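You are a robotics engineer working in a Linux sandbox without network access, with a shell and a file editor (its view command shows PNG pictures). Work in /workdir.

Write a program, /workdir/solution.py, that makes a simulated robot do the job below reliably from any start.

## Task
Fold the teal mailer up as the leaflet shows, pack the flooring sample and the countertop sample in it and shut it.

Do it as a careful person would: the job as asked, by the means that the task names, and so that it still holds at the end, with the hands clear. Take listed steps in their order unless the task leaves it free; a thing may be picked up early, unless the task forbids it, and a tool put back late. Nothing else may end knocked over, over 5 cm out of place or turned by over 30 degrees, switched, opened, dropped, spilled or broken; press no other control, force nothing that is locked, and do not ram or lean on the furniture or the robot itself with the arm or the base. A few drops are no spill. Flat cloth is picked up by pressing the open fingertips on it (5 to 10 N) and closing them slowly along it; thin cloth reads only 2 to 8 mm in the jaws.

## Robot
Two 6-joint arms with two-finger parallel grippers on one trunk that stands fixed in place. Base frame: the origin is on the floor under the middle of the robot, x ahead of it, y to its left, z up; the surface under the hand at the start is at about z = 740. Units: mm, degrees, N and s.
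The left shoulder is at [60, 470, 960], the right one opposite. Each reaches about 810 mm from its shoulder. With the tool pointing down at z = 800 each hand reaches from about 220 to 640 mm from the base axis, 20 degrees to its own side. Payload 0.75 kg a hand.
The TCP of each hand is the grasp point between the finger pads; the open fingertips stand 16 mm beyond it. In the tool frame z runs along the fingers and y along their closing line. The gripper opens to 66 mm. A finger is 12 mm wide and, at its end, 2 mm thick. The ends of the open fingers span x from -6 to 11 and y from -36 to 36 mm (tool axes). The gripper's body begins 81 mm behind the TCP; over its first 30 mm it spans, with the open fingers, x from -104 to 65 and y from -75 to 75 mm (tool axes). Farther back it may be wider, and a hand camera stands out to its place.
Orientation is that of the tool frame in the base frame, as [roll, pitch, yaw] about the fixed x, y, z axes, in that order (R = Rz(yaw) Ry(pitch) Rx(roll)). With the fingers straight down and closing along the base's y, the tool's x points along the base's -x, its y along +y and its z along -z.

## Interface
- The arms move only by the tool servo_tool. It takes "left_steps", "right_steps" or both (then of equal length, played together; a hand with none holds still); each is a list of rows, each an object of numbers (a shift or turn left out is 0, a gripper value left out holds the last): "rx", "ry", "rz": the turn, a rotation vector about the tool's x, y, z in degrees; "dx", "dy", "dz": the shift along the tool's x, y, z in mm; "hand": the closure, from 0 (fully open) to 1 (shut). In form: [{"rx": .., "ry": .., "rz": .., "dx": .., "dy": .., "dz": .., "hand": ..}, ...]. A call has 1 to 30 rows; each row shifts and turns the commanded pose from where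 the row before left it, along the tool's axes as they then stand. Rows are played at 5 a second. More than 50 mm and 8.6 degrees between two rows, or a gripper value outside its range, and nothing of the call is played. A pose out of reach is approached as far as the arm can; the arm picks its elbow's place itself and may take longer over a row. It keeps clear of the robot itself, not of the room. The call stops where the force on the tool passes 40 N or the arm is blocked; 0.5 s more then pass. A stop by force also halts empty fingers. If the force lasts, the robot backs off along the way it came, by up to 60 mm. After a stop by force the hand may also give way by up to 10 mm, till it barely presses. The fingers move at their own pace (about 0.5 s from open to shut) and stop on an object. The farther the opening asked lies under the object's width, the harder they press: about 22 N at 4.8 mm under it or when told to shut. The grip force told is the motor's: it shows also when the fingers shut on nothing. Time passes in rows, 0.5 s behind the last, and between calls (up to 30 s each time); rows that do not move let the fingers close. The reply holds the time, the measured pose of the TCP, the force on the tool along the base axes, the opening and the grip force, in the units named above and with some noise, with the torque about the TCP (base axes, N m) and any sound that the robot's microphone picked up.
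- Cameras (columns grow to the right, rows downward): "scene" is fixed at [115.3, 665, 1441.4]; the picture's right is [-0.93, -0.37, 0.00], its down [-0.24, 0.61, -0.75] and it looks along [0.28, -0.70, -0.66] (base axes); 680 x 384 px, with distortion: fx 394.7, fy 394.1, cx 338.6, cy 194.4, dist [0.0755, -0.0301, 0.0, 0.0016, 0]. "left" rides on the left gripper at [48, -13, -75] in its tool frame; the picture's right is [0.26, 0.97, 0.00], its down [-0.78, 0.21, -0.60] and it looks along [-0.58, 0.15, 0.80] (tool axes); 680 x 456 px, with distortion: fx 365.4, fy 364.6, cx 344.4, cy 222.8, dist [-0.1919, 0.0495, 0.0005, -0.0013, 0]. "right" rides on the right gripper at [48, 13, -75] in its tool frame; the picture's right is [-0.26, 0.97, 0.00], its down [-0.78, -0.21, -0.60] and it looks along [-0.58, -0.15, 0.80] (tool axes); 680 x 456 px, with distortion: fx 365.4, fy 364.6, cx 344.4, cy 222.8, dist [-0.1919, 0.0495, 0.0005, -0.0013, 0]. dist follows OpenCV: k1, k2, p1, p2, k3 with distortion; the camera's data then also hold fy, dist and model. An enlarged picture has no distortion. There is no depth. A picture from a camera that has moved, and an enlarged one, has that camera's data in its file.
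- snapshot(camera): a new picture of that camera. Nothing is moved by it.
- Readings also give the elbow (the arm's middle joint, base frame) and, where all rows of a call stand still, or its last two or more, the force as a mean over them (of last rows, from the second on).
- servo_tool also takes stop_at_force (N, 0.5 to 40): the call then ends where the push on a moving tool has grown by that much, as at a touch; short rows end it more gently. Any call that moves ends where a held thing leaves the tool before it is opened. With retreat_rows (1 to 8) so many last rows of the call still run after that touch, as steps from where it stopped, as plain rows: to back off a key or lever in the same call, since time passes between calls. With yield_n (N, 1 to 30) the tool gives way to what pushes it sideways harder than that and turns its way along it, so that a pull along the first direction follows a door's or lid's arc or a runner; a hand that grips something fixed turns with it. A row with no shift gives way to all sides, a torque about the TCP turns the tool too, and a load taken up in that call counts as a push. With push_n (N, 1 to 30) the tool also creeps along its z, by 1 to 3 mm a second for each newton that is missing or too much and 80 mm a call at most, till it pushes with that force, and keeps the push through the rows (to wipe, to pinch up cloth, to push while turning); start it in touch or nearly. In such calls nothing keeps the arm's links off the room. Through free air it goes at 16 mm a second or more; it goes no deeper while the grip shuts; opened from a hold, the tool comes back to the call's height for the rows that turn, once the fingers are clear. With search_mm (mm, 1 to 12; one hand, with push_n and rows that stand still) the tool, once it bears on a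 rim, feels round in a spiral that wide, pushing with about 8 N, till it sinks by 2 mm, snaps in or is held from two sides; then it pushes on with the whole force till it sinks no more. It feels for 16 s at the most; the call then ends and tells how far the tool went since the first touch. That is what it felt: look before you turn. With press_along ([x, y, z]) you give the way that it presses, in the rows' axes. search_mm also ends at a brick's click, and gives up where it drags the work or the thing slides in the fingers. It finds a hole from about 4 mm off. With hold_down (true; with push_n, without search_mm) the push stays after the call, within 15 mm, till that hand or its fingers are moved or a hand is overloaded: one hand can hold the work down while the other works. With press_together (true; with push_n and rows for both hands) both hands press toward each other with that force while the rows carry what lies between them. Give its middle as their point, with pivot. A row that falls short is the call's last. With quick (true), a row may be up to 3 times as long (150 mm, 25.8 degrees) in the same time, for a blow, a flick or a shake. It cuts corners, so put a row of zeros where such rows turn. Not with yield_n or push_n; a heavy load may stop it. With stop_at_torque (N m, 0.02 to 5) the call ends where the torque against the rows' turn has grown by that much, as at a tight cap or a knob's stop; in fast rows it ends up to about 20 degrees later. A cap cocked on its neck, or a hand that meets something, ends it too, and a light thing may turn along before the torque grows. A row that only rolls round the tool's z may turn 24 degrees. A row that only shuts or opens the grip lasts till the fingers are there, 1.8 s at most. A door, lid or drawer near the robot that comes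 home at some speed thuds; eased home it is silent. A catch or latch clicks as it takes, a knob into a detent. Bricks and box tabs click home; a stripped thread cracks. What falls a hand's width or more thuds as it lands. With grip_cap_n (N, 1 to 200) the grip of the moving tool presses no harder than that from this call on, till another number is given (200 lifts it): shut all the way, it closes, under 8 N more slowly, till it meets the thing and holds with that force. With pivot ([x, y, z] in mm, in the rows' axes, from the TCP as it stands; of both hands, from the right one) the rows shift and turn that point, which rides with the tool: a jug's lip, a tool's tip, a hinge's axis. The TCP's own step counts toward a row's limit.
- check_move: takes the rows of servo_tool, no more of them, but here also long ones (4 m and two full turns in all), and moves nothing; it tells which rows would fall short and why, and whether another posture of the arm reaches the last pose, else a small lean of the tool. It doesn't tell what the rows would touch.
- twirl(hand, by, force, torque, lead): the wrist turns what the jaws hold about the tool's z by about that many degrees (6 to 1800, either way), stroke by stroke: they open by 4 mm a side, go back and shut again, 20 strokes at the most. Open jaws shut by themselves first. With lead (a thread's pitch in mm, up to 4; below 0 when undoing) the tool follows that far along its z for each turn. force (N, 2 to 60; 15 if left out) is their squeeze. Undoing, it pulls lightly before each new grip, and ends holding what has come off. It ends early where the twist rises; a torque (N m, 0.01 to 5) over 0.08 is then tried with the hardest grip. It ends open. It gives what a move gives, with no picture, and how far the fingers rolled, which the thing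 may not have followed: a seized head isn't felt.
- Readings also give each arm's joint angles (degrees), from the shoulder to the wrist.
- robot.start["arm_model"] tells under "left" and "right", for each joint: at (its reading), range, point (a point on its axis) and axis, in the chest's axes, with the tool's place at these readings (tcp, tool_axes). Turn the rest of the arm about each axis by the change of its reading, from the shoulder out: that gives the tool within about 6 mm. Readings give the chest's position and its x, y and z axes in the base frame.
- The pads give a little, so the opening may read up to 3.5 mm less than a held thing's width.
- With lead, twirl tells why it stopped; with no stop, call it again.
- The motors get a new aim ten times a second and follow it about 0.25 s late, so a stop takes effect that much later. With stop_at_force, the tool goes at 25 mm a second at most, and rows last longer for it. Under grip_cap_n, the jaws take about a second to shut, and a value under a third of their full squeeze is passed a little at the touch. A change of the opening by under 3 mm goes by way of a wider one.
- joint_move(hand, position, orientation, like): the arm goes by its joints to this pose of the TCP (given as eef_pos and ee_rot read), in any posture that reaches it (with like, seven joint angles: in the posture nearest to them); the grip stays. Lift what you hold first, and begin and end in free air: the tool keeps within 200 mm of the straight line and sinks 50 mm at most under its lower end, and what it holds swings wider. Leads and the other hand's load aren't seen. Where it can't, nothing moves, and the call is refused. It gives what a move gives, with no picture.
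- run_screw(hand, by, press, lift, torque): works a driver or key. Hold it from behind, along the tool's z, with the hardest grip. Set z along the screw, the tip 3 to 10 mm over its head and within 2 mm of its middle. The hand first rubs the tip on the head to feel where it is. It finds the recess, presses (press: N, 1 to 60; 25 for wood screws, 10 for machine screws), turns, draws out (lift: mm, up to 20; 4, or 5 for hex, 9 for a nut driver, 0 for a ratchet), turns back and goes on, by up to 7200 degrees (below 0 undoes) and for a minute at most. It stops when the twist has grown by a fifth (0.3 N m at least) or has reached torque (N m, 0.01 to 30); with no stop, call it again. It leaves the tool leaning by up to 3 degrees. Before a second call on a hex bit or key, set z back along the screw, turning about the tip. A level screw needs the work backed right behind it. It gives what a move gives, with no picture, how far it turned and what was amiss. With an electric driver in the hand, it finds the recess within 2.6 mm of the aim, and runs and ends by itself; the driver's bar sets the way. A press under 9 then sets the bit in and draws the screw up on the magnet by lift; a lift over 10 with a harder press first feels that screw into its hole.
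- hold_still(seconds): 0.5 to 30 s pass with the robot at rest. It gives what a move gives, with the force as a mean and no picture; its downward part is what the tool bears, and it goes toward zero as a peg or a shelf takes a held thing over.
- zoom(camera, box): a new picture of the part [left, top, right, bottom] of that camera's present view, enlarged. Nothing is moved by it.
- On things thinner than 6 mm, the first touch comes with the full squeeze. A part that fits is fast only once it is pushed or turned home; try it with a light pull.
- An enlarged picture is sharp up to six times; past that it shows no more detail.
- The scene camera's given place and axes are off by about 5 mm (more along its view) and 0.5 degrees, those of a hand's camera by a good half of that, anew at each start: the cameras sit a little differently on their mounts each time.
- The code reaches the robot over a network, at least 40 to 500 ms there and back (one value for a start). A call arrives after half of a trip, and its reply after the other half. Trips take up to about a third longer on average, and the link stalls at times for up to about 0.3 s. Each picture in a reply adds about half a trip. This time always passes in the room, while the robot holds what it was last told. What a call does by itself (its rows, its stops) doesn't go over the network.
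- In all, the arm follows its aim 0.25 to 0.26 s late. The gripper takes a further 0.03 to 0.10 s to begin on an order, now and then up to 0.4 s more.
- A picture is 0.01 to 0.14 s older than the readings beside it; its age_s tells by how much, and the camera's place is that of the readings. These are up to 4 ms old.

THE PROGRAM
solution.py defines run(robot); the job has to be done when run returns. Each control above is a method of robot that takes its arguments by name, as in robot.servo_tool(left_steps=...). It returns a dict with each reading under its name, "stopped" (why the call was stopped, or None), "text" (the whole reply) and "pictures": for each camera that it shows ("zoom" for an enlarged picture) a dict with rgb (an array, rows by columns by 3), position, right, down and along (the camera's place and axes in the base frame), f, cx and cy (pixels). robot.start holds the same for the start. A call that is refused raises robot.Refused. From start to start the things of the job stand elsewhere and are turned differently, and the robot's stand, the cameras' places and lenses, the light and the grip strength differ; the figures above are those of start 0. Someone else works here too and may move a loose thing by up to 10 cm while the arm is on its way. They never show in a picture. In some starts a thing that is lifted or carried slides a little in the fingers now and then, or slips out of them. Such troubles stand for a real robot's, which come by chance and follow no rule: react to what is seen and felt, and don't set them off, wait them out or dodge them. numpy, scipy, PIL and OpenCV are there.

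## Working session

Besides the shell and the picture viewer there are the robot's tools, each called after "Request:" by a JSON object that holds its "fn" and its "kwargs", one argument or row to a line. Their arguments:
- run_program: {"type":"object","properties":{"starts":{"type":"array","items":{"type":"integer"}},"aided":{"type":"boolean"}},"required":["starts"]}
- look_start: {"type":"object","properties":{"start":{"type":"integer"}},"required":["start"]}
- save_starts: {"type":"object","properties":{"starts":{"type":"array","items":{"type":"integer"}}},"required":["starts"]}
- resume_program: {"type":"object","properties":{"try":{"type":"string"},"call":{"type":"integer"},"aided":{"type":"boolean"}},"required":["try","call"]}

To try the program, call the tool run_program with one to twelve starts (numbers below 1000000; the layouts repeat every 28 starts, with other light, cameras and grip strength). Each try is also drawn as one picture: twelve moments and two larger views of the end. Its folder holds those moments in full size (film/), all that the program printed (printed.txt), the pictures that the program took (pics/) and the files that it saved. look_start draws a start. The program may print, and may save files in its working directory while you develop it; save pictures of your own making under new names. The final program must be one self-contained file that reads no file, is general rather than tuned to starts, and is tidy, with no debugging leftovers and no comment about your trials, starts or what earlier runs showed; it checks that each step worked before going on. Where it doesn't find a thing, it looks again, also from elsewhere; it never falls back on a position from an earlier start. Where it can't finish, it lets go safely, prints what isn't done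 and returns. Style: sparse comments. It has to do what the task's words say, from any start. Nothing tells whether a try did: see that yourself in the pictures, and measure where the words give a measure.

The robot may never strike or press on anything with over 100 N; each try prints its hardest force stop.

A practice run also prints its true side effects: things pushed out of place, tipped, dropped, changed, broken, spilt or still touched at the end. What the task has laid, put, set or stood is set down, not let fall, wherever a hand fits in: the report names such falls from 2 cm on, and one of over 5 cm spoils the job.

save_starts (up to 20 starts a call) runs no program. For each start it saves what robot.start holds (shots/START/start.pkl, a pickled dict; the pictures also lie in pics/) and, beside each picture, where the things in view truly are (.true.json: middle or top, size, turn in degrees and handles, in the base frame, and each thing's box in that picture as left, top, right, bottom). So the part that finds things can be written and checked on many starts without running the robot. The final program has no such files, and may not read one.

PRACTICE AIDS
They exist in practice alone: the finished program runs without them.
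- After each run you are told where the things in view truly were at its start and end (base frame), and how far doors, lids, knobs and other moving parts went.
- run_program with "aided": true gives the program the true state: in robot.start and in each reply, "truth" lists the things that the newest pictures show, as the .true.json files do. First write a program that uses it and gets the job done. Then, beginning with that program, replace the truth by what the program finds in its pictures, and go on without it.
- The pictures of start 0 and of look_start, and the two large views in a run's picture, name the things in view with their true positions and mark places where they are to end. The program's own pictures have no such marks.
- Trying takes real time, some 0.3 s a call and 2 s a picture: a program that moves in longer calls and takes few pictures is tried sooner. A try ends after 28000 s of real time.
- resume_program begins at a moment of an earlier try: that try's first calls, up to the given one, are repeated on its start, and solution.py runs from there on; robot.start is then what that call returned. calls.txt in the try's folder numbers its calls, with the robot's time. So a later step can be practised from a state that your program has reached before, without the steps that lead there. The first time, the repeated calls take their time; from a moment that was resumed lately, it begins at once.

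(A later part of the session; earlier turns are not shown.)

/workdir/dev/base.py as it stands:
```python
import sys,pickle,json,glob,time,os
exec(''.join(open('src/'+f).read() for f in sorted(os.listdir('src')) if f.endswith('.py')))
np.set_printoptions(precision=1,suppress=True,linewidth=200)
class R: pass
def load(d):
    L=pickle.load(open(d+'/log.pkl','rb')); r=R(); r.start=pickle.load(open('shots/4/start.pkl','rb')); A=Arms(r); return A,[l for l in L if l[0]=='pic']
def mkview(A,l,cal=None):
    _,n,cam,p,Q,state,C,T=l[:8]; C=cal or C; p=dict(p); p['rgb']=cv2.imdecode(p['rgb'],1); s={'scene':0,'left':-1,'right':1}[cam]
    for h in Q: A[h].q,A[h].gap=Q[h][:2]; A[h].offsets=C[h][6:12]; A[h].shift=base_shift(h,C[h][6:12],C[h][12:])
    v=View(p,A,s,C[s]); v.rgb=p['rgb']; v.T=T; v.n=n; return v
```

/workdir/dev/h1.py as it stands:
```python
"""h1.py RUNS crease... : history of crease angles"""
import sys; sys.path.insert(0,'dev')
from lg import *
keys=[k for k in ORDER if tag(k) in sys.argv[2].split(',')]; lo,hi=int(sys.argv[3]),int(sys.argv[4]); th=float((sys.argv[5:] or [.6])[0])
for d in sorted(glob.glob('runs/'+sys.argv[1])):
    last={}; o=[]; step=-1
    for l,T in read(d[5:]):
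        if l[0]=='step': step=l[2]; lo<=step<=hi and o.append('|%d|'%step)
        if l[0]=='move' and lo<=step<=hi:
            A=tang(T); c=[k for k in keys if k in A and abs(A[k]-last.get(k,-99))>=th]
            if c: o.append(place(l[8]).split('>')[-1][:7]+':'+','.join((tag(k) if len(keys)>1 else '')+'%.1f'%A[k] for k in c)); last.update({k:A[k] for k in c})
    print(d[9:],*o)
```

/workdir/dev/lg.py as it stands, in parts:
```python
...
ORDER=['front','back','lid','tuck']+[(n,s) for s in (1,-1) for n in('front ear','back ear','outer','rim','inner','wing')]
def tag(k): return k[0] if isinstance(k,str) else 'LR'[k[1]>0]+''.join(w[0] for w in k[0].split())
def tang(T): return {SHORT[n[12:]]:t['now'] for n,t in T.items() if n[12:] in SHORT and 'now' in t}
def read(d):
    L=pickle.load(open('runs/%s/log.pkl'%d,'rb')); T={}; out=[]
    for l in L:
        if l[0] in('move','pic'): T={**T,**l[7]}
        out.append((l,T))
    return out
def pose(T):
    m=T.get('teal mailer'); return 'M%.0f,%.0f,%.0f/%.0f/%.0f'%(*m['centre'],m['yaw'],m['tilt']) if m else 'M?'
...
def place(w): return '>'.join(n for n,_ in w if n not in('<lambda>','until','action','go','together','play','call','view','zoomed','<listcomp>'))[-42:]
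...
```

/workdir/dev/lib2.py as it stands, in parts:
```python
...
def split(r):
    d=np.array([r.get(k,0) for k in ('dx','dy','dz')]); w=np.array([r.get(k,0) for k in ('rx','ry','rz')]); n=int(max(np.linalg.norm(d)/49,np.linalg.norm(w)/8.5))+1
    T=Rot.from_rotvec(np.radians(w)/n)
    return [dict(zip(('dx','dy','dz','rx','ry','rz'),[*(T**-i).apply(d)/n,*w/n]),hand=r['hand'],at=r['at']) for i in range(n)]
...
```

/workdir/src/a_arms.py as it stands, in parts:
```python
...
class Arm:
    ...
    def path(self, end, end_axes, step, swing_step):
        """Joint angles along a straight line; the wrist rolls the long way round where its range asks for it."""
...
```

```bash
cd /workdir && cat > dev/h2.py <<'E'
"""h2.py RUN lo hi creases : angles per call"""
import sys; sys.path.insert(0,'dev')
from lg import *
keys=[k for k in ORDER if tag(k) in sys.argv[4].split(',')]
for l,T in read(sys.argv[1]):
    if l[0]=='move' and int(sys.argv[2])<=l[1]<=int(sys.argv[3]):
        A=tang(T); print(l[1],place(l[8]).split('>')[-1][:9],*['%s=%.1f'%(tag(k),A[k]) for k in keys if k in A],'(fresh:',*[tag(k) for k in keys if k in tang(l[7])],')',pose(T))
E
python3 dev/h2.py 080_start10 591 599 f,b,Rfe,Rbe,Ro,Rr,Ri; python3 dev/h2.py 080_start17 495 504 f,b,Rfe,Rbe,Ro,Rr,Ri; for s in 1 2 4 22 25; do python3 dev/h1.py 080_start$s Rr,Ri 11 11 3 | cut -c1-420; done
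```

```text
591 roll_side f=89.9 b=88.8 Rfe=100.5 Rbe=101.7 Ro=39.2 Rr=1.4 Ri=17.8 (fresh: f b Ro Rr Ri ) M314,25,741/-75/0
592 roll_side f=89.9 b=88.8 Rfe=100.7 Rbe=101.7 Ro=90.7 Rr=19.4 Ri=38.0 (fresh: b Rfe Rbe Ro Rr Ri ) M308,27,742/-79/0
593 settle f=89.9 b=88.8 Rfe=100.7 Rbe=101.7 Ro=90.7 Rr=17.6 Ri=35.7 (fresh: b Rfe Rbe Ro Rr Ri ) M307,28,742/-80/0
594 settle f=89.9 b=88.8 Rfe=100.7 Rbe=101.7 Ro=90.7 Rr=17.6 Ri=36.5 (fresh: b Rfe Rbe Ro Rr Ri ) M306,28,741/-80/0
595 roll_side f=89.9 b=88.8 Rfe=92.5 Rbe=91.8 Ro=88.3 Rr=18.5 Ri=125.1 (fresh: b Rfe Rbe Ro Rr Ri ) M306,28,741/-80/0
596 wait f=89.9 b=88.8 Rfe=92.5 Rbe=91.8 Ro=88.4 Rr=17.9 Ri=125.9 (fresh: b Rfe Rbe Ro Rr Ri ) M306,28,741/-80/0
597 roll_side f=90.2 b=88.8 Rfe=90.1 Rbe=90.1 Ro=90.4 Rr=21.6 Ri=135.8 (fresh: f b Rfe Rbe Ro Rr Ri ) M307,28,741/-80/0
598 settle f=90.2 b=88.8 Rfe=90.3 Rbe=90.2 Ro=90.5 Rr=24.6 Ri=135.3 (fresh: f b Rfe Rbe Ro Rr Ri ) M306,25,741/-80/0
599 settle f=90.2 b=88.8 Rfe=90.2 Rbe=90.2 Ro=90.5 Rr=27.1 Ri=134.2 (fresh: f b Rfe Rbe Ro Rr Ri ) M306,25,741/-80/0
495 roll_side f=89.0 b=89.1 Rfe=100.9 Rbe=102.2 Ro=41.9 Rr=1.4 Ri=12.9 (fresh: f b Ro Rr Ri ) M310,24,741/-76/0
496 roll_side f=89.0 b=89.3 Rfe=102.4 Rbe=102.8 Ro=90.7 Rr=28.7 Ri=28.0 (fresh: b Rfe Rbe Ro Rr Ri ) M304,29,741/-80/0
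497 settle f=89.0 b=89.3 Rfe=102.4 Rbe=102.8 Ro=90.7 Rr=28.8 Ri=27.2 (fresh: b Rfe Rbe Ro Rr Ri ) M304,29,741/-80/0
498 settle f=89.0 b=89.3 Rfe=102.3 Rbe=102.8 Ro=90.7 Rr=28.0 Ri=26.5 (fresh: b Rfe Rbe Ro Rr Ri ) M304,29,741/-80/0
499 roll_side f=89.0 b=91.4 Rfe=101.2 Rbe=116.2 Ro=88.4 Rr=58.9 Ri=60.0 (fresh: b Rfe Rbe Ro Rr Ri ) M304,29,741/-80/0
500 wait f=89.0 b=91.3 Rfe=91.1 Rbe=92.6 Ro=87.8 Rr=68.1 Ri=82.5 (fresh: b Rfe Rbe Ro Rr Ri ) M304,29,741/-80/0
501 roll_side f=89.0 b=91.3 Rfe=91.1 Rbe=92.4 Ro=87.4 Rr=67.2 Ri=79.8 (fresh: b Rfe Rbe Ro Rr Ri ) M304,29,742/-80/0
502 sync f=89.0 b=91.2 Rfe=91.1 Rbe=91.9 Ro=87.5 Rr=68.1 Ri=79.9 (fresh: b Rfe Rbe Ro Rr Ri ) M305,28,742/-79/0
503 roll_side f=89.0 b=91.1 Rfe=91.0 Rbe=91.7 Ro=88.8 Rr=75.2 Ri=87.9 (fresh: f b Rfe Rbe Ro Rr Ri ) M305,28,742/-79/0
504 settle f=89.0 b=91.1 Rfe=90.7 Rbe=91.1 Ro=89.1 Rr=76.0 Ri=92.3 (fresh: f b Rfe Rbe Ro Rr Ri ) M305,28,742/-79/0
start1 |11| ease_ba:Rr-0.2,Ri11.8 lift_si:Rr8.9,Ri24.3 wait:Ri20.6 lift_si:Rr1.4,Ri14.2 roll_si:Rr28.0,Ri30.4 roll_si:Rr58.0,Ri65.8 wait:Rr84.4 roll_si:Rr94.7 roll_si:Rr78.6,Ri101.7 roll_si:Ri98.0 roll_si:Rr94.5,Ri85.9
start2 |11| ease_ba:Rr-0.3,Ri10.2 lift_si:Rr8.6,Ri21.6 lift_si:Rr1.4,Ri12.7 roll_si:Rr33.6,Ri27.1 roll_si:Rr97.9,Ri45.3 roll_si:Ri63.3 roll_si:Rr70.5,Ri109.5 roll_si:Rr81.2,Ri98.3 roll_si:Rr94.9,Ri85.5
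start4 |11| ease_ba:Rr-0.4,Ri10.6 lift_si:Rr8.1,Ri21.7 lift_si:Rr1.4,Ri13.0 roll_si:Rr29.6,Ri28.2 roll_si:Rr81.8,Ri64.9 roll_si:Rr96.9 settle:Rr92.5,Ri70.8 roll_si:Rr71.1,Ri109.0 roll_si:Rr77.9,Ri101.4 roll_si:Rr90.3,Ri90.0
start22 |11| ease_ba:Rr0.1,Ri10.5 lift_si:Rr8.5,Ri22.0 wait:Ri18.8 lift_si:Rr1.4,Ri13.0 roll_si:Rr28.3,Ri29.0 roll_si:Rr86.7,Ri52.2 wait:Rr90.6 roll_si:Rr98.1,Ri63.2 roll_si:Rr70.1,Ri110.0 roll_si:Rr79.5,Ri100.1 roll_si:Rr90.8,Ri89.6
start25 |11| ease_ba:Rr0.0,Ri10.4 lift_si:Rr8.4,Ri21.5 wait:Ri18.4 lift_si:Rr1.4,Ri12.8 roll_si:Rr26.0,Ri27.7 roll_si:Rr79.0 wait:Rr87.0,Ri58.3 roll_si:Rr97.9,Ri63.4 roll_si:Rr71.4,Ri108.7 roll_si:Rr81.3,Ri98.9 roll_si:Rr90.8,Ri89.6
```

```bash
cd /workdir && python3 dev/lg.py 080_start1 f 560 740 | cut -c1-150 | grep -v 'floor\|count'; python3 dev/lg.py 080_start2 f 530 740 | cut -c1-150| grep -v 'floor\|count'
```

```text
== 080_start1
   572 fold_left_side>fold_side>roll_side click, click 
   581 old_side>look_at_side>look -0.8,-0.1,0.1 hits 193 0.95 Rr 97/93 Lfe 99/90 Lr 96/90
   591 fold_left_side>look -0.7,-0.9,-0.0 hits 301 0.97 Rr 97/90 Lr 96/90
591 t1049 M340,-7,741/-89/0  -> [13 packing the samples]
   603 pack>lay_in>look 0.1,-1.6,0.3 hits 174 0.98 Rr 97/90 Lr 96/90
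   624 pack>lay_in>look 0.1,1.2,-0.5 hits 219 1.00 Rr 98/90 Lr 96/90
634 t1122 M340,-7,741/-89/0  -> [14 tuck flap]
   638 old_front>still_there>look -1.3,0.4,-0.1 hits 271 0.97 Rr 98/90 Lr 96/90
   648 bend_tuck>still_there>look 0.5,-2.3,-0.0 hits 293 0.98 Rr 98/90 Lr 97/90
   659 tuck>done>look_at_lid>look 0.0,-0.1,0.6 hits 272 0.88 l -50/-8 t -3/64 Rr 98/90 Lr 97/90
   663 old_front>still_there>look -0.9,0.5,0.6 hits 178 0.68 l -49/-8 t -2/64 Rr 98/90 Lr 97/90 Lw 5/0
   663 old_front>still_there>look -1.0,0.7,0.6 hits 180 0.68 l -48/-8 t -3/64 Rr 98/90 Rw 4/0 Lr 98/90 Lw 6/0
   673 bend_tuck>still_there>look 0.2,-0.6,0.6 hits 91 0.38 l -47/-8 t -2/64 Rr 98/90 Rw 5/0 Lr 98/90 Lw 7/0
   673 bend_tuck>still_there>look -1.3,-1.6,-1.4 hits 121 0.50 l -45/-8 t -3/64 Rr 98/90 Rw 5/0 Lr 98/90 Lw 8/0
   684 tuck>done>look_at_lid>look -0.5,-0.2,0.1 hits 248 0.86 l -51/-4 t -3/64 Rr 99/90 Rw 6/0 Lr 98/90 Lw 10/0
   688 old_front>still_there>look -1.6,0.6,0.1 hits 170 0.67 l -49/-4 t -2/64 Rr 99/90 Rw 7/0 Lr 98/90 Lw 11/0
   688 old_front>still_there>look -1.6,0.8,0.2 hits 173 0.68 l -49/-4 t -3/64 Rr 99/90 Rw 7/0 Lr 99/90 Lw 11/0
   698 bend_tuck>still_there>look 0.5,-1.3,-0.3 hits 84 0.38 l -47/-4 t -2/64 Rr 99/90 Rw 7/0 Lr 99/90 Lw 11/0
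   698 bend_tuck>still_there>look -0.8,-2.7,-2.5 hits 100 0.45 l -45/-4 t -2/64 Rr 99/90 Rw 7/0 Lr 98/90 Lw 11/0
   701 bend_tuck>still_there>look 0.6,-1.3,-0.3 hits 84 0.38 l -47/-4 t -2/64 Rr 99/90 Rw 7/0 Lr 99/90 Lw 11/0
   701 bend_tuck>still_there>look -1.9,-3.0,-4.4 hits 97 0.43 l -46/-4 t -2/64 Rr 99/90 Rw 7/0 Lr 99/90 Lw 11/0
   701 !! the mailer was lost from sight fold_tuck>bend_tuck>still_there>look
   708 fold_tuck>look -0.1,-0.5,0.1 hits 255 0.87 l -50/-4 t -3/64 Rr 99/90 Rw 8/0 Lr 99/90 Lw 12/0
   711 tuck>done>look_at_lid>look 0.0,-0.8,0.0 hits 248 0.86 l -51/-4 t -2/64 Rr 100/90 Rw 9/0 Lr 99/90 Lw 12/0
   715 old_front>still_there>look -1.1,0.1,0.2 hits 175 0.67 l -50/-4 t -2/64 Rr 100/90 Rw 9/0 Lr 99/90 Lw 13/0
   715 old_front>still_there>look -1.3,0.6,0.3 hits 174 0.67 l -49/-4 t -2/64 Rr 100/90 Rw 10/0 Lr 100/90 Lw 14/0
   725 bend_tuck>still_there>look 0.4,-1.4,-0.1 hits 83 0.38 l -48/-5 t -2/64 Rr 100/90 Rw 9/0 Lr 99/90 Lw 13/0
   725 bend_tuck>still_there>look -0.5,-2.7,-2.0 hits 112 0.48 l -46/-5 t -2/64 Rr 101/90 Rw 10/0 Lr 99/90 Lw 13/0
   728 bend_tuck>still_there>look 0.4,-1.3,-0.0 hits 83 0.38 l -47/-5 t -2/64 Rr 100/90 Rw 9/0 Lr 99/90 Lw 13/0
   728 bend_tuck>still_there>look -0.9,-2.6,-2.1 hits 110 0.47 l -45/-5 t -2/64 Rr 101/90 Rw 9/0 Lr 99/90 Lw 13/0
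   728 !! the mailer was lost from sight fold_tuck>bend_tuck>still_there>look
   735 fold_tuck>look -0.5,-0.4,0.1 hits 248 0.86 l -50/-5 t -3/64 Rr 100/90 Rw 10/0 Lr 100/90 Lw 13/0
   738 tuck>done>look_at_lid>look -0.4,-0.5,0.1 hits 273 0.92 l -43/-5 t 0/64 Rr 101/90 Rw 11/0 Lr 100/90 Lw 13/0
   738 !! could not fold the tuck flap fold_tuck>done>look_at_lid>look
== 080_start2
   537 fold_left_side>look -1.4,-0.6,-0.2 hits 202 0.98 Lr 97/92
537 t973 M344,-3,741/-90/0  -> [13 packing the samples]
   549 pack>lay_in>look -0.9,-2.0,0.1 hits 158 0.99 Lr 97/92
   570 pack>lay_in>look -0.5,2.5,-0.2 hits 101 1.00 Lr 97/92
579 t1046 M344,-3,741/-90/0  -> [14 tuck flap]
   583 old_front>still_there>look -1.3,2.2,-0.1 hits 148 0.99 Lr 97/92
   593 bend_tuck>still_there>look -0.1,0.4,-0.0 hits 270 0.97 Lr 97/92
   604 tuck>done>look_at_lid>look -0.2,-0.4,-1.1 hits 184 0.93 l -29/-9 t 0/64 Lr 97/92
   608 old_front>still_there>look -0.4,1.9,-0.7 hits 141 0.97 l -27/-9 t 0/64 Lr 98/92 Lw 4/0
   618 bend_tuck>still_there>look 0.3,0.3,0.0 hits 203 0.67 l -25/-9 t -0/64 Lr 98/92 Lw 5/0
   618 bend_tuck>still_there>look 0.3,0.1,-0.1 hits 204 0.68 l -23/-9 t -1/64 Lr 98/92 Lw 7/0
   629 tuck>done>look_at_lid>look 0.2,-0.3,-0.6 hits 196 0.98 l -26/-8 t 0/66 Rr 97/93 Rw 6/0 Lr 98/92 Lw 9/0
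   633 old_front>still_there>look -1.0,1.9,-0.2 hits 149 0.99 l -25/-8 t 0/66 Rr 97/93 Rw 7/0 Lr 98/92 Lw 10/0
   643 bend_tuck>still_there>look 0.1,0.5,-0.2 hits 176 0.65 l -24/-8 t -0/66 Rr 97/92 Rw 6/0 Lr 98/92 Lw 9/0
   643 bend_tuck>still_there>look 0.1,0.4,-0.3 hits 180 0.67 l -22/-8 t -0/66 Rr 97/92 Rw 6/0 Lr 98/92 Lw 8/0
   654 tuck>done>look_at_lid>look -0.1,-0.1,-0.8 hits 177 0.90 l -42/-7 t 62/67 Rr 97/92 Rw 9/0 Lr 99/92 Lw 10/0
654 t1223 M334,0,741/-88/0  -> [15 right wing]
   658 old_front>still_there>look -1.0,1.9,-0.2 hits 139 0.94 l -41/-7 t 62/67 Rr 97/92 Rw 9/0 Lr 99/92 Lw 11/0
   673 fold_wing>stands>look -1.5,0.2,-0.5 hits 130 0.74 l -38/-5 t 62/53 Rr 97/92 Rw 97/13 Lr 99/92 Lw 12/0
   673 fold_wing>stands>look -1.4,0.1,-0.3 hits 135 0.77 l -35/-5 t 62/53 Rr 98/92 Rw 98/13 Lr 99/92 Lw 13/0
673 t1270 M323,-2,741/-91/0  -> [16 left wing]
   677 old_front>still_there>look -0.5,-0.3,-0.4 hits 162 0.60 l -34/-4 t 62/54 Rr 98/92 Rw 97/13 Lo 94/90 Lr 99/92 Lw 13/0
   677 old_front>still_there>look -0.5,-0.6,-0.4 hits 168 0.61 l -33/-4 t 62/54 Rr 98/92 Rw 97/13 Lo 95/90 Lr 99/92 Lw 13/0
   692 fold_wing>stands>look -0.3,-0.0,-0.8 hits 139 0.68 l -31/-1 t 62/66 Rr 98/92 Rw 97/13 Lr 100/91
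   692 fold_wing>stands>look -0.6,-0.3,-0.8 hits 140 0.68 l -30/-1 t 62/66 Rr 98/92 Rw 96/13 Lr 100/91
692 t1324 M321,-3,741/-91/0  -> [17 shutting the lid]
   696 old_front>still_there>look 0.1,1.4,-0.9 hits 114 0.76 l -29/-1 t 62/66 Rr 98/92 Rw 96/13 Lr 100/91
   709 shut>bring>slide>look -1.1,0.1,-0.4 hits 167 0.77 l -30/-3 t 62/66 Rr 99/92 Rw 96/13 Lr 100/91
   713 >hold_rim>still_there>look -0.5,0.0,-0.5 hits 165 0.82 l -27/-3 t 62/66 Rr 99/92 Rw 95/13 Lr 101/91
   739 shut>done>look_at_lid>look 32.7,1.4,-1.8 hits 60 0.20 l 97/88 t 82/90 Rr 99/92 Rw 95/-20 Lr 101/91
   739 shut>done>look_at_lid>look -0.9,0.8,-0.7 hits 212 0.88 l 106/88 t 82/90 Rr 99/92 Rw 95/-20 Lr 101/91
739 t1412 M308,-4,741/-88/0  -> [18 end]
```

```bash
cd /workdir && python3 dev/pv.py 080_start1 657,658,659 080_start2 602,603,604 080_start2 737,738,739
```

```text
(no output)
```

View /workdir/dev/t.png

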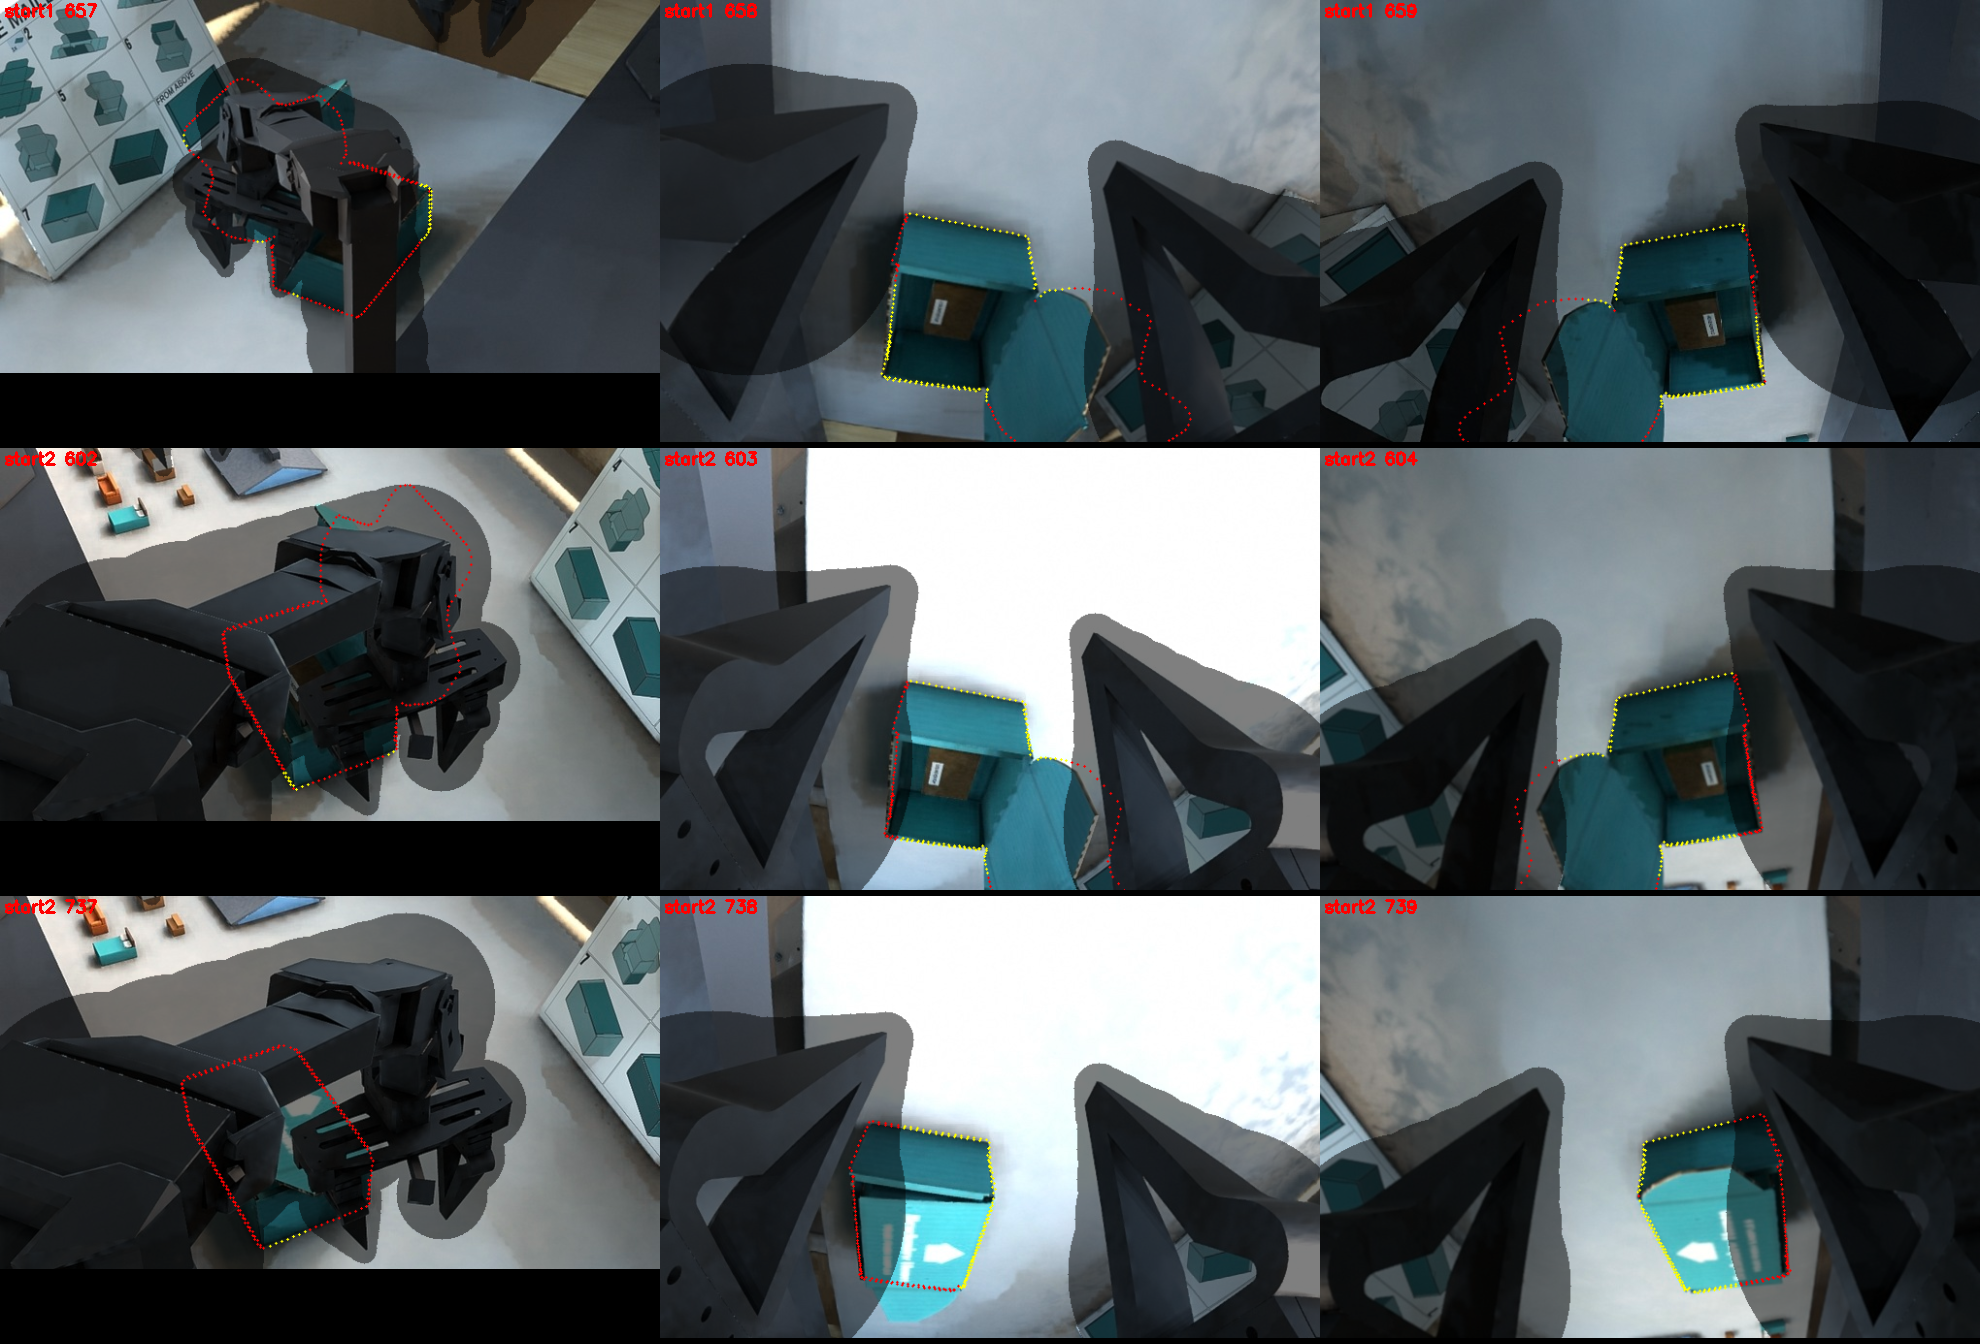

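```bash
cd /workdir && python3 dev/lg.py 080_start2 m 654 672 | cut -c1-170; python3 dev/lg.py 080_start22 m 696 714 | cut -c1-170;  python3 dev/lg.py 080_start4 m 650 690 | cut -c1-170
```

```text
== 080_start2
654 t1223 M334,0,741/-88/0  -> [15 right wing]
655 fold_wing>hold_front L(-22,-58,130 e-2,-0,-5 F-8,-5,1 g41.8) M334,0,741/-88/0 f=90 b=84 l=-7 t=67 Rfe=90 Rbe=90 Ro=90 Rr=92 Ri=87 Lfe=90 Lbe=90 Lo=90 Lr=92 Li=87  
659 fold_wing>hold_front L(-15,-59,42 e-5,-1,-4 F-7,-3,3 g41.8) M334,0,741/-88/0   
660 wing>hold_front>settle L(-9,-57,45 e1,0,-1 F-8,-3,1 g41.8) M334,0,741/-88/0   
661 d_wing>hold_front>grip L(-8,-58,46 e2,-0,-0 F-7,-4,1 g2.3) M331,0,742/-88/0   
662 _wing>hold_front>press L(-8,-58,45 e0,-0,-0 F5,5,23 g2.3) M331,0,742/-88/0   
663 >hold_front>press>calm L(-8,-58,45 e-0,-0,-0 F-1,-2,10 g2.3) M331,0,742/-88/0   
664 fold_wing>sweep_wing R(130,127,125 e19,-0,8 F4,-7,3 g64.0) M331,0,741/-88/0   
665 fold_wing>sweep_wing R(110,127,113 e-1,-0,-4 F4,-7,3 g64.0) M331,0,741/-88/0 Rw=1  
666 fold_wing>sweep_wing R(60,66,121 e8,10,-2 F11,-1,6 g40.9) M331,1,741/-87/0 l=22 Rw=19  
667 fold_wing>sweep_wing R(49,65,119 e0,0,-4 F3,-5,2 g0.0) M331,1,741/-87/0 b=89 l=8 Rw=14  
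668 fold_wing>sweep_wing R(145,58,155 e-1,-1,-3 F-3,7,-4 g64.5) M324,-6,742/-92/0 f=91 b=91 l=4 Rw=13  
669 fold_wing>release L(-35,-59,106 e-3,-1,-5 F8,2,-3 g30.4) M322,-2,741/-91/0 l=-5 t=53  
670 fold_wing>rest R(263,-24,169 e-0,-1,-1 F-4,6,-1 g64.5) L(-262,0,165 e-6,-0,-5 F5,5,-1 g66.1) M323,-2,741/-91/0   
== 080_start22
696 t1425 M344,1,741/-89/0  -> [15 right wing]
697 fold_wing>hold_front L(-20,-55,138 e0,2,4 F-7,-4,1 g41.6) M344,1,741/-89/0 f=89 b=84 l=-8 t=64 Rfe=90 Rbe=90 Ro=90 Rr=89 Ri=90 Lfe=90 Lbe=90 Lo=90 Lr=90 Li=90  
701 fold_wing>hold_front L(-9,-55,49 e1,3,3 F-8,-3,4 g41.6) M344,1,741/-89/0   
702 wing>hold_front>settle L(-9,-58,46 e1,-1,0 F2,2,2 g41.6) M344,1,741/-89/0   
703 d_wing>hold_front>grip L(-10,-59,45 e0,-2,-1 F-1,0,6 g1.7) M344,1,741/-89/0   
704 _wing>hold_front>press L(-10,-59,45 e0,-0,0 F2,3,17 g1.7) M344,1,741/-89/0   
705 >hold_front>press>calm L(-10,-59,45 e-0,-0,0 F0,1,6 g1.6) M344,1,741/-89/0   
706 fold_wing>sweep_wing R(131,131,126 e20,2,9 F3,-8,2 g65.8) M343,1,741/-89/0   
707 fold_wing>sweep_wing R(112,131,114 e0,1,-3 F3,-8,3 g65.8) M343,1,741/-89/0   
708 fold_wing>sweep_wing R(53,59,121 e0,1,-3 F6,-7,3 g41.8) M343,1,741/-89/0 l=-6 Rw=130  
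709 fold_wing>sweep_wing R(50,69,121 e1,2,-2 F4,-6,2 g6.4) M343,1,741/-89/0 l=-2 Rw=172  
710 fold_wing>sweep_wing R(144,62,158 e-2,1,0 F-4,7,-4 g65.0) M343,1,741/-89/0 Rw=101  
711 fold_wing>release L(-35,-60,114 e-2,-1,3 F9,4,-3 g29.6) M343,1,741/-89/0 l=-8  
712 fold_wing>rest R(263,-24,169 e0,1,-1 F-4,6,-1 g65.0) L(-259,-23,173 e-2,-1,3 F5,4,-2 g65.1) M343,1,741/-89/0   
== 080_start4
650 t1318 M336,3,741/-91/0  -> [17 shutting the lid]
651 shut>hold_rim L(-134,-9,106 e-4,-4,-4 F1,-1,3 g0.0) M336,3,741/-91/0 f=89 b=84 l=-8 t=62 Rfe=90 Rbe=90 Ro=90 Rr=88 Ri=92 Rw=101 Lfe=90 Lbe=90 Lo=90 Lr=88 Li=91 Lw=101
655 shut>hold_rim L(-94,-9,72 e-4,-4,-4 F-4,-4,3 g0.0) M336,3,741/-91/0   
656 shut>hold_rim>settle L(-89,-5,75 e0,-0,-1 F-1,1,-5 g0.0) M336,3,741/-91/0   
657 shut>hold_rim>settle L(-89,-4,77 e1,1,1 F0,-1,-4 g0.0) M336,3,741/-91/0   
658 shut>hold_rim>settle L(-90,-5,75 e-0,-0,-1 F2,1,4 g0.0) M336,3,741/-91/0   
659 shut>hold_rim>land L(-90,-5,73 e-0,-0,-1 F1,1,4 g0.0) M336,3,741/-91/0   
660 shut>hold_rim>land L(-90,-6,71 e-0,-1,-1 F1,1,3 g0.0) M336,3,741/-91/0   
661 shut>hold_rim>land L(-90,-6,69 e-1,-1,-1 F2,1,3 g0.0) M336,3,741/-91/0   
662 shut>hold_rim>land L(-90,-6,69 e-0,-1,1 F-0,-0,5 g0.0) M336,3,741/-91/0   
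663 shut>hold_rim>land L(-91,-6,68 e-1,0,-1 F3,2,20 g0.0) M336,3,742/-91/0   
664 shut>hold_rim>calm L(-91,-6,68 e-1,0,-1 F3,3,12 g0.0) M336,3,742/-91/0   
665 shut>push_lid_shut R(-12,119,198 e-0,-1,4 F-6,5,3 g65.1) M336,3,742/-91/0   
666 shut>push_lid_shut R(-13,-1,145 e-1,4,6 F-10,8,1 g65.0) M336,3,741/-91/0 l=45 t=69  
667 shut>push_lid_shut R(-14,-7,137 e-2,-2,-1 F-11,7,-0 g65.0) M336,3,741/-91/0 l=48 t=72  
668 t>push_lid_shut>settle R(-13,-6,138 e-1,-2,0 F0,-1,-3 g65.1) M336,3,741/-91/0 l=47 t=73  
669 t>push_lid_shut>settle R(-12,-4,138 e-0,0,-1 F-13,5,0 g65.1) M336,3,741/-91/0 l=45 t=78  
670 shut>push_lid_shut R(-16,-15,81 e-4,-7,1 F-2,-2,8 g66.1) M339,4,741/-89/0 f=91 l=83 t=72  
671 shut>push_lid_shut R(-13,-53,74 e-1,-1,2 F4,-2,14 g65.5) M339,3,741/-89/0 l=90 t=34  
672 hut>push_lid_shut>land R(-13,-53,74 e-1,-1,4 F7,-1,17 g65.5) M339,4,741/-89/0 t=29  
673 hut>push_lid_shut>land R(-13,-52,73 e-1,-0,5 F6,-1,17 g65.9) M339,4,741/-89/0 l=92 t=20  
674 hut>push_lid_shut>land R(-14,-52,72 e-2,-0,6 F5,1,18 g66.0) M339,4,741/-89/0 l=93 t=10  
675 hut>push_lid_shut>land R(-13,-52,71 e0,0,-1 F4,-0,13 g66.3) M339,4,741/-89/0 t=3  
676 hut>push_lid_shut>wait M339,4,741/-89/0   
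677 shut>lift R(-15,-55,135 e-1,-3,-5 F1,-0,-5 g66.3) L(-92,-10,137 e-2,-4,-3 F0,-1,-5 g0.0) M337,4,741/-90/0 l=59 t=24  
678 shut>rest R(267,-13,165 e1,-2,-5 F-5,6,-1 g66.3) L(-257,-18,169 e-3,-2,-1 F-0,1,-5 g65.7) M338,1,741/-87/0   
682 shut>hold_rim L(-135,-10,105 e-5,-5,-5 F0,1,3 g0.0) M338,1,741/-87/0 b=85 l=58  
686 shut>hold_rim L(-93,-9,72 e-4,-4,-4 F-3,-4,3 g0.0) M338,1,741/-87/0   
687 shut>hold_rim>settle L(-89,-5,76 e1,0,0 F-0,2,-5 g0.0) M338,1,741/-87/0   
688 shut>hold_rim>settle L(-90,-4,77 e-1,1,1 F4,4,-4 g0.0) M338,1,741/-87/0   
689 shut>hold_rim>settle L(-90,-5,76 e-0,-0,-0 F-4,-4,2 g0.0) M338,1,741/-87/0   
690 shut>hold_rim>land L(-89,-5,73 e1,-0,-1 F-5,-4,3 g0.0) M338,1,741/-87/0   
```

```bash
cd /workdir && python3 dev/lg.py 080_start25 m 695 749 | grep -v settle | cut -c1-150; python3 dev/lg.py 080_start22 m 750 765 | cut -c1-150;  python3 dev/lg.py 080_start4 f 676 740 | cut -c1-170
```

```text
== 080_start25
695 t1326 M336,1,741/-90/0  -> [17 shutting the lid]
696 shut>hold_rim L(-130,-5,109 e-0,-0,-1 F1,1,4 g0.0) M336,1,741/-90/0 f=89 b=84 l=-10 t=63 Rfe=90 Rbe=90 Ro=90 Rr=89 Ri=91 Rw=100 Lfe=90 Lbe=90 Lo=9
700 shut>hold_rim L(-90,-5,74 e-1,-0,-2 F-6,-4,4 g0.0) M336,1,741/-90/0   
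704 shut>hold_rim>land L(-91,-4,75 e-2,1,1 F-1,-2,2 g0.0) M336,1,741/-90/0   
705 shut>hold_rim>land L(-91,-5,72 e-2,0,-0 F-2,-3,3 g0.0) M336,1,741/-90/0   
706 shut>hold_rim>land L(-92,-4,70 e-2,1,-0 F-2,-2,3 g0.0) M336,1,741/-90/0   
707 shut>hold_rim>land L(-92,-5,68 e-2,0,-0 F-2,-3,4 g0.0) M336,1,741/-90/0   
708 shut>hold_rim>land L(-91,-4,67 e-2,1,1 F-4,-6,8 g0.0) M336,0,741/-90/0   
709 shut>hold_rim>land L(-93,-3,67 e-1,1,-1 F3,2,20 g0.0) M336,0,741/-90/0   
710 shut>hold_rim>calm L(-101,-10,49 e-10,-6,-19 F-1,-2,-0 g0.0) M336,0,741/-90/0   
   710 !! the finger missed the wall shut>hold_rim>calm
711 shut>withdraw>release L(-129,-5,98 e1,-0,-2 F4,5,-5 g25.2) M337,-7,741/-90/0   
712 shut>withdraw>lift L(-129,-4,128 e0,0,-2 F1,-1,-6 g25.2) M337,-7,741/-90/0   
713 shut>withdraw>rest R(270,-19,170 e4,-1,0 F-2,2,-1 g63.5) L(-253,-13,171 e1,0,1 F-3,-3,-4 g63.6) M337,-7,741/-90/0   
720 shut>hold_rim L(-131,-4,108 e-1,1,-2 F1,1,4 g0.1) M337,-7,741/-90/0   
724 shut>hold_rim L(-89,-4,74 e0,1,-2 F-4,-5,4 g0.1) M337,-7,741/-90/0   
727 shut>hold_rim>land L(-90,-5,76 e-1,-0,2 F1,1,3 g0.1) M337,-7,741/-90/0   
728 shut>hold_rim>land L(-90,-5,73 e-1,-0,1 F1,1,4 g0.1) M337,-7,741/-90/0   
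729 shut>hold_rim>land L(-91,-6,70 e-2,-1,0 F-1,-2,3 g0.1) M337,-7,741/-90/0   
730 shut>hold_rim>land L(-91,-6,68 e-1,-1,0 F-0,-1,3 g0.1) M337,-7,741/-90/0   
731 shut>hold_rim>land L(-91,-6,68 e-1,-1,2 F-2,-4,5 g0.1) M337,-7,741/-90/0   
732 shut>hold_rim>land L(-91,-6,68 e-0,0,-0 F-1,-0,22 g0.1) M337,-7,741/-90/0   
733 shut>hold_rim>calm L(-91,-6,68 e-1,-0,-0 F2,2,13 g0.1) M337,-7,742/-90/0   
734 shut>push_lid_shut R(-10,119,197 e2,-0,2 F-3,4,2 g63.5) M337,-7,742/-90/0   
735 shut>push_lid_shut R(-13,3,149 e-1,8,11 F-10,7,1 g63.2) M337,-7,741/-90/0 l=42 t=72  
736 shut>push_lid_shut R(-12,-5,141 e-0,1,3 F-10,8,0 g63.2) M337,-7,741/-90/0 l=45 t=75  
738 shut>push_lid_shut R(-16,-12,84 e-4,-4,4 F-1,-0,10 g65.4) M337,-7,741/-90/0 l=76 t=95  
739 shut>push_lid_shut R(-12,-54,70 e-0,-2,-2 F-1,2,6 g65.4) M315,-5,741/-91/0 l=95 t=84  
740 hut>push_lid_shut>land R(-12,-54,68 e0,-2,-2 F-1,2,5 g65.5) M315,-5,741/-91/0 l=98 t=81  
741 hut>push_lid_shut>land R(-12,-54,67 e-0,-2,-1 F1,1,7 g65.5) M315,-5,741/-91/0 l=98 t=80  
742 hut>push_lid_shut>land R(-12,-54,66 e-0,-2,0 F1,1,10 g65.4) M315,-5,741/-91/0   
743 hut>push_lid_shut>land R(-13,-54,66 e-0,0,-0 F1,2,14 g65.4) M315,-5,741/-91/0   
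744 hut>push_lid_shut>wait M315,-5,741/-91/0   
745 shut>lift R(-14,-54,140 e-2,-1,0 F1,0,-6 g65.7) L(-91,-4,137 e-0,1,-3 F-0,-1,-6 g0.1) M315,-6,741/-91/0   
746 shut>rest R(260,-17,169 e1,-1,-1 F-5,6,-2 g65.7) L(-259,-16,170 e1,0,0 F-1,1,-5 g65.8) M315,-6,741/-91/0   
749 t1417 M315,-6,741/-91/0  -> [18 end]
== 080_start22
750 shut>push_lid_shut R(-13,6,151 e-1,11,13 F-11,8,1 g65.9) M341,1,741/-89/0 f=89 b=84 l=37 t=77 Rfe=90 Rbe=90 Ro=90 Rr=89 Ri=90 Rw=100 Lfe=90 Lbe=90
751 shut>push_lid_shut R(-13,-1,143 e-1,3,5 F-11,7,1 g65.9) M341,1,741/-89/0 l=39 t=81  
752 t>push_lid_shut>settle R(-12,-4,133 e-0,0,-5 F6,-2,1 g65.9) M341,1,741/-89/0 l=41 t=86  
753 t>push_lid_shut>settle R(-12,-5,137 e0,-1,-2 F-3,3,-2 g65.9) M341,1,741/-89/0 l=38  
754 shut>push_lid_shut R(-15,-11,82 e-3,-3,2 F0,-2,10 g65.9) M341,1,741/-89/0 l=77 t=97  
755 shut>push_lid_shut R(-12,-50,69 e0,2,-3 F-1,1,4 g65.7) M341,1,741/-89/0 l=95 t=84  
756 hut>push_lid_shut>land R(-12,-50,67 e0,2,-3 F-2,2,4 g65.8) M341,1,741/-89/0 l=97 t=82  
757 hut>push_lid_shut>land R(-12,-50,65 e0,2,-3 F-1,1,5 g65.8) M341,1,741/-89/0 l=98 t=81  
758 hut>push_lid_shut>land R(-12,-50,65 e-0,2,-1 F0,0,8 g65.7) M341,1,741/-89/0   
759 hut>push_lid_shut>land R(-12,-50,64 e-0,-0,-1 F7,-2,12 g65.8) M341,1,741/-89/0   
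760 hut>push_lid_shut>wait M341,1,741/-89/0   
761 shut>lift R(-14,-50,140 e-2,0,0 F2,-1,-4 g65.7) L(-91,-1,143 e-0,3,3 F0,-1,-4 g0.0) M341,1,741/-89/0   
762 shut>rest R(262,-20,168 e-0,0,-2 F-5,5,-0 g65.7) L(-258,-16,176 e-1,1,6 F-1,-1,-5 g66.0) M341,1,741/-89/0   
765 t1593 M341,1,741/-89/0  -> [18 end]
== 080_start4
   681 shut>done>look_at_lid>look 0.3,0.1,-0.5 hits 308 0.98 Rr 98/88 Ri 86/92 Lr 100/88 Li 86/91
   685 >hold_rim>still_there>look 0.5,0.7,-0.5 hits 253 0.95 Rr 98/88 Ri 86/92 Lr 100/88 Li 86/91
   699 bend_tuck>still_there>look 1.6,0.6,0.3 hits 310 0.98 Ro 94/90 Rr 98/88 Ri 86/92 Lr 100/88 Li 86/91
   708 shut>look_at_lid>look 2.1,0.8,-1.0 hits 232 0.95 t 49/44 Ro 94/90 Rr 99/88 Ri 86/92 Lr 100/88 Li 86/91
   725 shut>done>look_at_lid>look 2.3,-0.9,-1.5 hits 302 0.96 l 57/65 Ro 94/90 Rr 99/87 Ri 86/92 Lr 100/88 Li 86/91
   729 >hold_rim>still_there>look 2.3,-1.0,-1.8 hits 259 0.93 Ro 94/90 Rr 99/87 Ri 86/92 Lr 100/88 Li 86/91
```

```bash
cd /workdir && python3 dev/lg.py 080_start25 m 604 632 | cut -c1-170; python3 dev/lg.py 080_start25 m 472 492 | cut -c1-170;  python3 dev/lg.py 080_start25 f 53 110 | cut -c1-170; python3 dev/pv.py 080_start25 608,610 080_start25 1 raw; grep -n 'countertop' -r shots/25/pics/*.true.json | head -1 | cut -c1-100
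```

```text
== 080_start25
604 k>lay_in>set_down>land R(0,3,10 e0,-0,-2 F-2,2,3 g47.1) M340,-2,741/-90/0 f=89 b=84 l=-34 t=-1 Rfe=90 Rbe=90 Ro=90 Rr=89 Ri=90 Lfe=90 Lbe=90 Lo=90 Lr=84 Li=95  
605 k>lay_in>set_down>land R(-0,3,9 e-0,-0,-0 F-1,1,9 g47.1) M340,-2,741/-90/0   
606 k>lay_in>set_down>land R(-0,3,9 e0,-0,-0 F2,-0,10 g47.1) M340,-2,741/-90/0   
607 ay_in>set_down>release R(-2,4,110 e-2,1,1 F2,-1,-5 g55.2) M340,-2,741/-90/0   
608 pack>rest R(264,-22,168 e1,-0,-2 F-6,7,-1 g64.9) L(-257,-18,172 e-0,-0,2 F1,1,-1 g65.2) M340,-2,741/-90/0   
609 pack>grasp L(-389,-98,115 e1,1,0 F-0,-1,3 g65.2) M340,-2,741/-90/0   
611 pack>grasp L(-375,-108,33 e2,-0,-0 F1,2,4 g65.2) M340,-2,741/-90/0   
612 pack>grasp>settle L(-378,-108,31 e-0,-1,-2 F3,5,-6 g65.2) M340,-2,741/-90/0   
613 pack>grasp>settle L(-378,-108,33 e-0,-1,-0 F0,-1,-7 g65.2) M340,-2,741/-90/0   
614 pack>grasp L(-376,-106,15 e1,2,7 F-4,-5,30 g65.9) M340,-2,741/-90/0   
615 pack>grasp>grip L(-373,-106,16 e4,2,8 F-1,0,2 g58.1) M340,-2,741/-90/0  stopped in row 1 (left hand): the force on the tool passed its limit at 60 N (the readings are
616 k>grasp>grip>halt>sync M340,-2,741/-90/0   
617 k>grasp>grip>halt>sync M340,-2,741/-90/0   
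   617 !! an arm was stopped: stopped in row 1 (left hand): the force on the tool passed its limit a pack>grasp>grip>halt>sync
618 pack>withdraw>release L(-366,-89,62 e-0,1,-1 F-0,0,-6 g65.8) M340,-2,741/-90/0   
619 pack>withdraw>lift L(-367,-89,129 e-1,1,-1 F1,0,-5 g65.8) M340,-2,741/-90/0   
620 pack>withdraw>rest R(262,-21,171 e-1,1,1 F2,-2,-4 g64.9) L(-256,-17,171 e1,1,1 F-5,-5,0 g65.8) M340,-2,741/-90/0   
624 pack>filling L(-23,2,132 e-23,-1,82 F-11,-6,-1 g6.0) M340,-2,741/-90/0   
625 pack>filling L(-1,2,46 e-1,-1,-4 F1,2,3 g1.0) M340,-2,741/-90/0   
626 pack>filling>land L(-1,2,42 e-1,-1,-4 F1,1,3 g1.0) M340,-2,741/-90/0   
627 pack>filling>land L(-2,2,38 e-2,-1,-5 F-3,-2,3 g1.0) M340,-2,741/-90/0   
628 pack>filling>land L(-1,2,37 e-1,-1,-2 F2,1,4 g1.0) M340,-2,741/-90/0   
629 pack>filling>land L(-2,1,31 e-1,-1,-5 F-0,2,2 g1.0) M340,-2,741/-90/0   
630 pack>filling>lift L(-0,2,128 e1,-0,-2 F-0,-1,-5 g1.0) M340,-2,741/-90/0   
631 pack>filling>rest L(-257,-19,168 e-1,0,-2 F5,7,-1 g63.6) M340,-2,741/-90/0   
632 pack>rest R(261,-19,173 e-3,1,3 F-1,1,-0 g64.9) L(-257,-19,168 e-1,0,-2 F6,6,-0 g63.6) M340,-2,741/-90/0   
632 t1169 M340,-2,741/-90/0  -> [14 tuck flap]
== 080_start25
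472 t804 M305,17,742/-73/0  -> [11 right side wall]
473 ht_side>ease_back_wall L(-89,15,38 e-2,-2,-2 F5,2,2 g2.0) M304,17,742/-73/0 f=90 b=90 l=-35 t=-2 Rfe=101 Rbe=102 Ri=10 Lfe=101 Lbe=88 Li=10  
474 >ease_back_wall>settle L(-89,15,38 e-1,-2,-1 F-3,-0,-1 g2.0) M305,17,742/-73/0 Lbe=89  
475 >ease_back_wall>settle L(-88,16,40 e-0,-1,0 F-4,-0,-0 g2.0) M306,17,743/-73/1 b=89  
476 >ease_back_wall>settle L(-86,17,41 e1,-0,1 F-3,-2,0 g2.0) M306,16,743/-74/2   
477 de>ease_back_wall>calm L(-87,18,40 e1,0,0 F2,0,1 g2.0) M306,16,743/-74/1   
478 de>fold_side>lift_side R(215,-10,25 e-0,-2,-3 F1,-6,6 g65.9) M307,17,742/-74/1   
479 de>fold_side>lift_side R(212,-6,26 e144,2,-108 F-0,3,0 g65.9) M307,17,742/-73/1  stopped in row 5 (right hand): the force on the tool passed its limit at 40 N (the re
480 de>lift_side>halt>sync M307,17,742/-73/1   
481 de>lift_side>halt>sync M307,17,742/-73/1   
   481 !! an arm was stopped: stopped in row 5 (right hand): the force on the tool passed its limit  d_right_side>fold_side>lift_side>halt>sync
482 _side>withdraw>release R(248,-7,60 e1,-1,-1 F0,7,-6 g66.0) M306,17,742/-73/1   
483 old_side>withdraw>lift R(249,-5,129 e3,1,-1 F-0,-1,-5 g66.0) M306,17,742/-73/1   
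484 old_side>withdraw>rest R(275,-64,171 e-0,1,1 F-1,1,-5 g66.0) M306,17,742/-73/1   
485 fold_side>look_at_side R(115,-54,150 e-0,1,-0 F5,-6,-2 g66.0) M306,17,742/-74/1   
489 de>fold_side>lift_side R(213,-9,26 e-2,-1,-2 F0,-7,4 g66.0) M306,16,742/-74/1   
490 de>fold_side>lift_side R(113,-8,123 e45,0,-11 F1,2,-4 g66.0) M305,17,743/-74/1 Ro=54 Rr=8 Ri=22 Lbe=91  
491 de>fold_side>lift_side R(68,-7,133 e-0,1,-1 F5,-6,1 g66.0) M304,17,742/-75/1 Ro=80 Rr=7 Ri=20  
492 ld_side>lift_side>wait M304,18,742/-74/1 Ro=82 Rr=6 Ri=18  
== 080_start25
53 t88 M277,22,741/-91/0  -> [1 making room]
   56 floor >find_sample 366,-298,105 true 361,-307,111 0 0.00
   58 floor >find_sample 366,-303,115 true 361,-307,111 0 0.00
   61 floor >find_sample 362,-299,110 true 361,-307,111 1 0.00
   63 floor e_room>grasp 361,-299,111 true 361,-307,111 1 0.00
   81 count >find_sample 230,386,135 true 229,374,131 0 0.00
   83 count >find_sample 235,381,135 true 229,374,131 0 0.00
   86 count >find_sample 230,386,135 true 229,374,131 0 0.00
   88 count >find_sample 235,381,135 true 229,374,131 0 0.00
   91 count >find_sample 230,386,135 true 229,374,131 0 0.00
   93 count >find_sample 235,381,135 true 229,374,131 0 0.00
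   96 count >find_sample 231,380,131 true 229,374,131 1 0.00
   100 make_room>look 0.0,0.0,0.0 hits 457 0.98
100 t181 M277,22,741/-91/0  -> [2 right back ear]
   104 >press_on>still_there>look -0.2,0.4,-0.1 hits 240 0.99
shots/25/pics/000_left.true.json:1:{"time_s": 0.0, "things": [{"name": "teal mailer", "centre": [277
```

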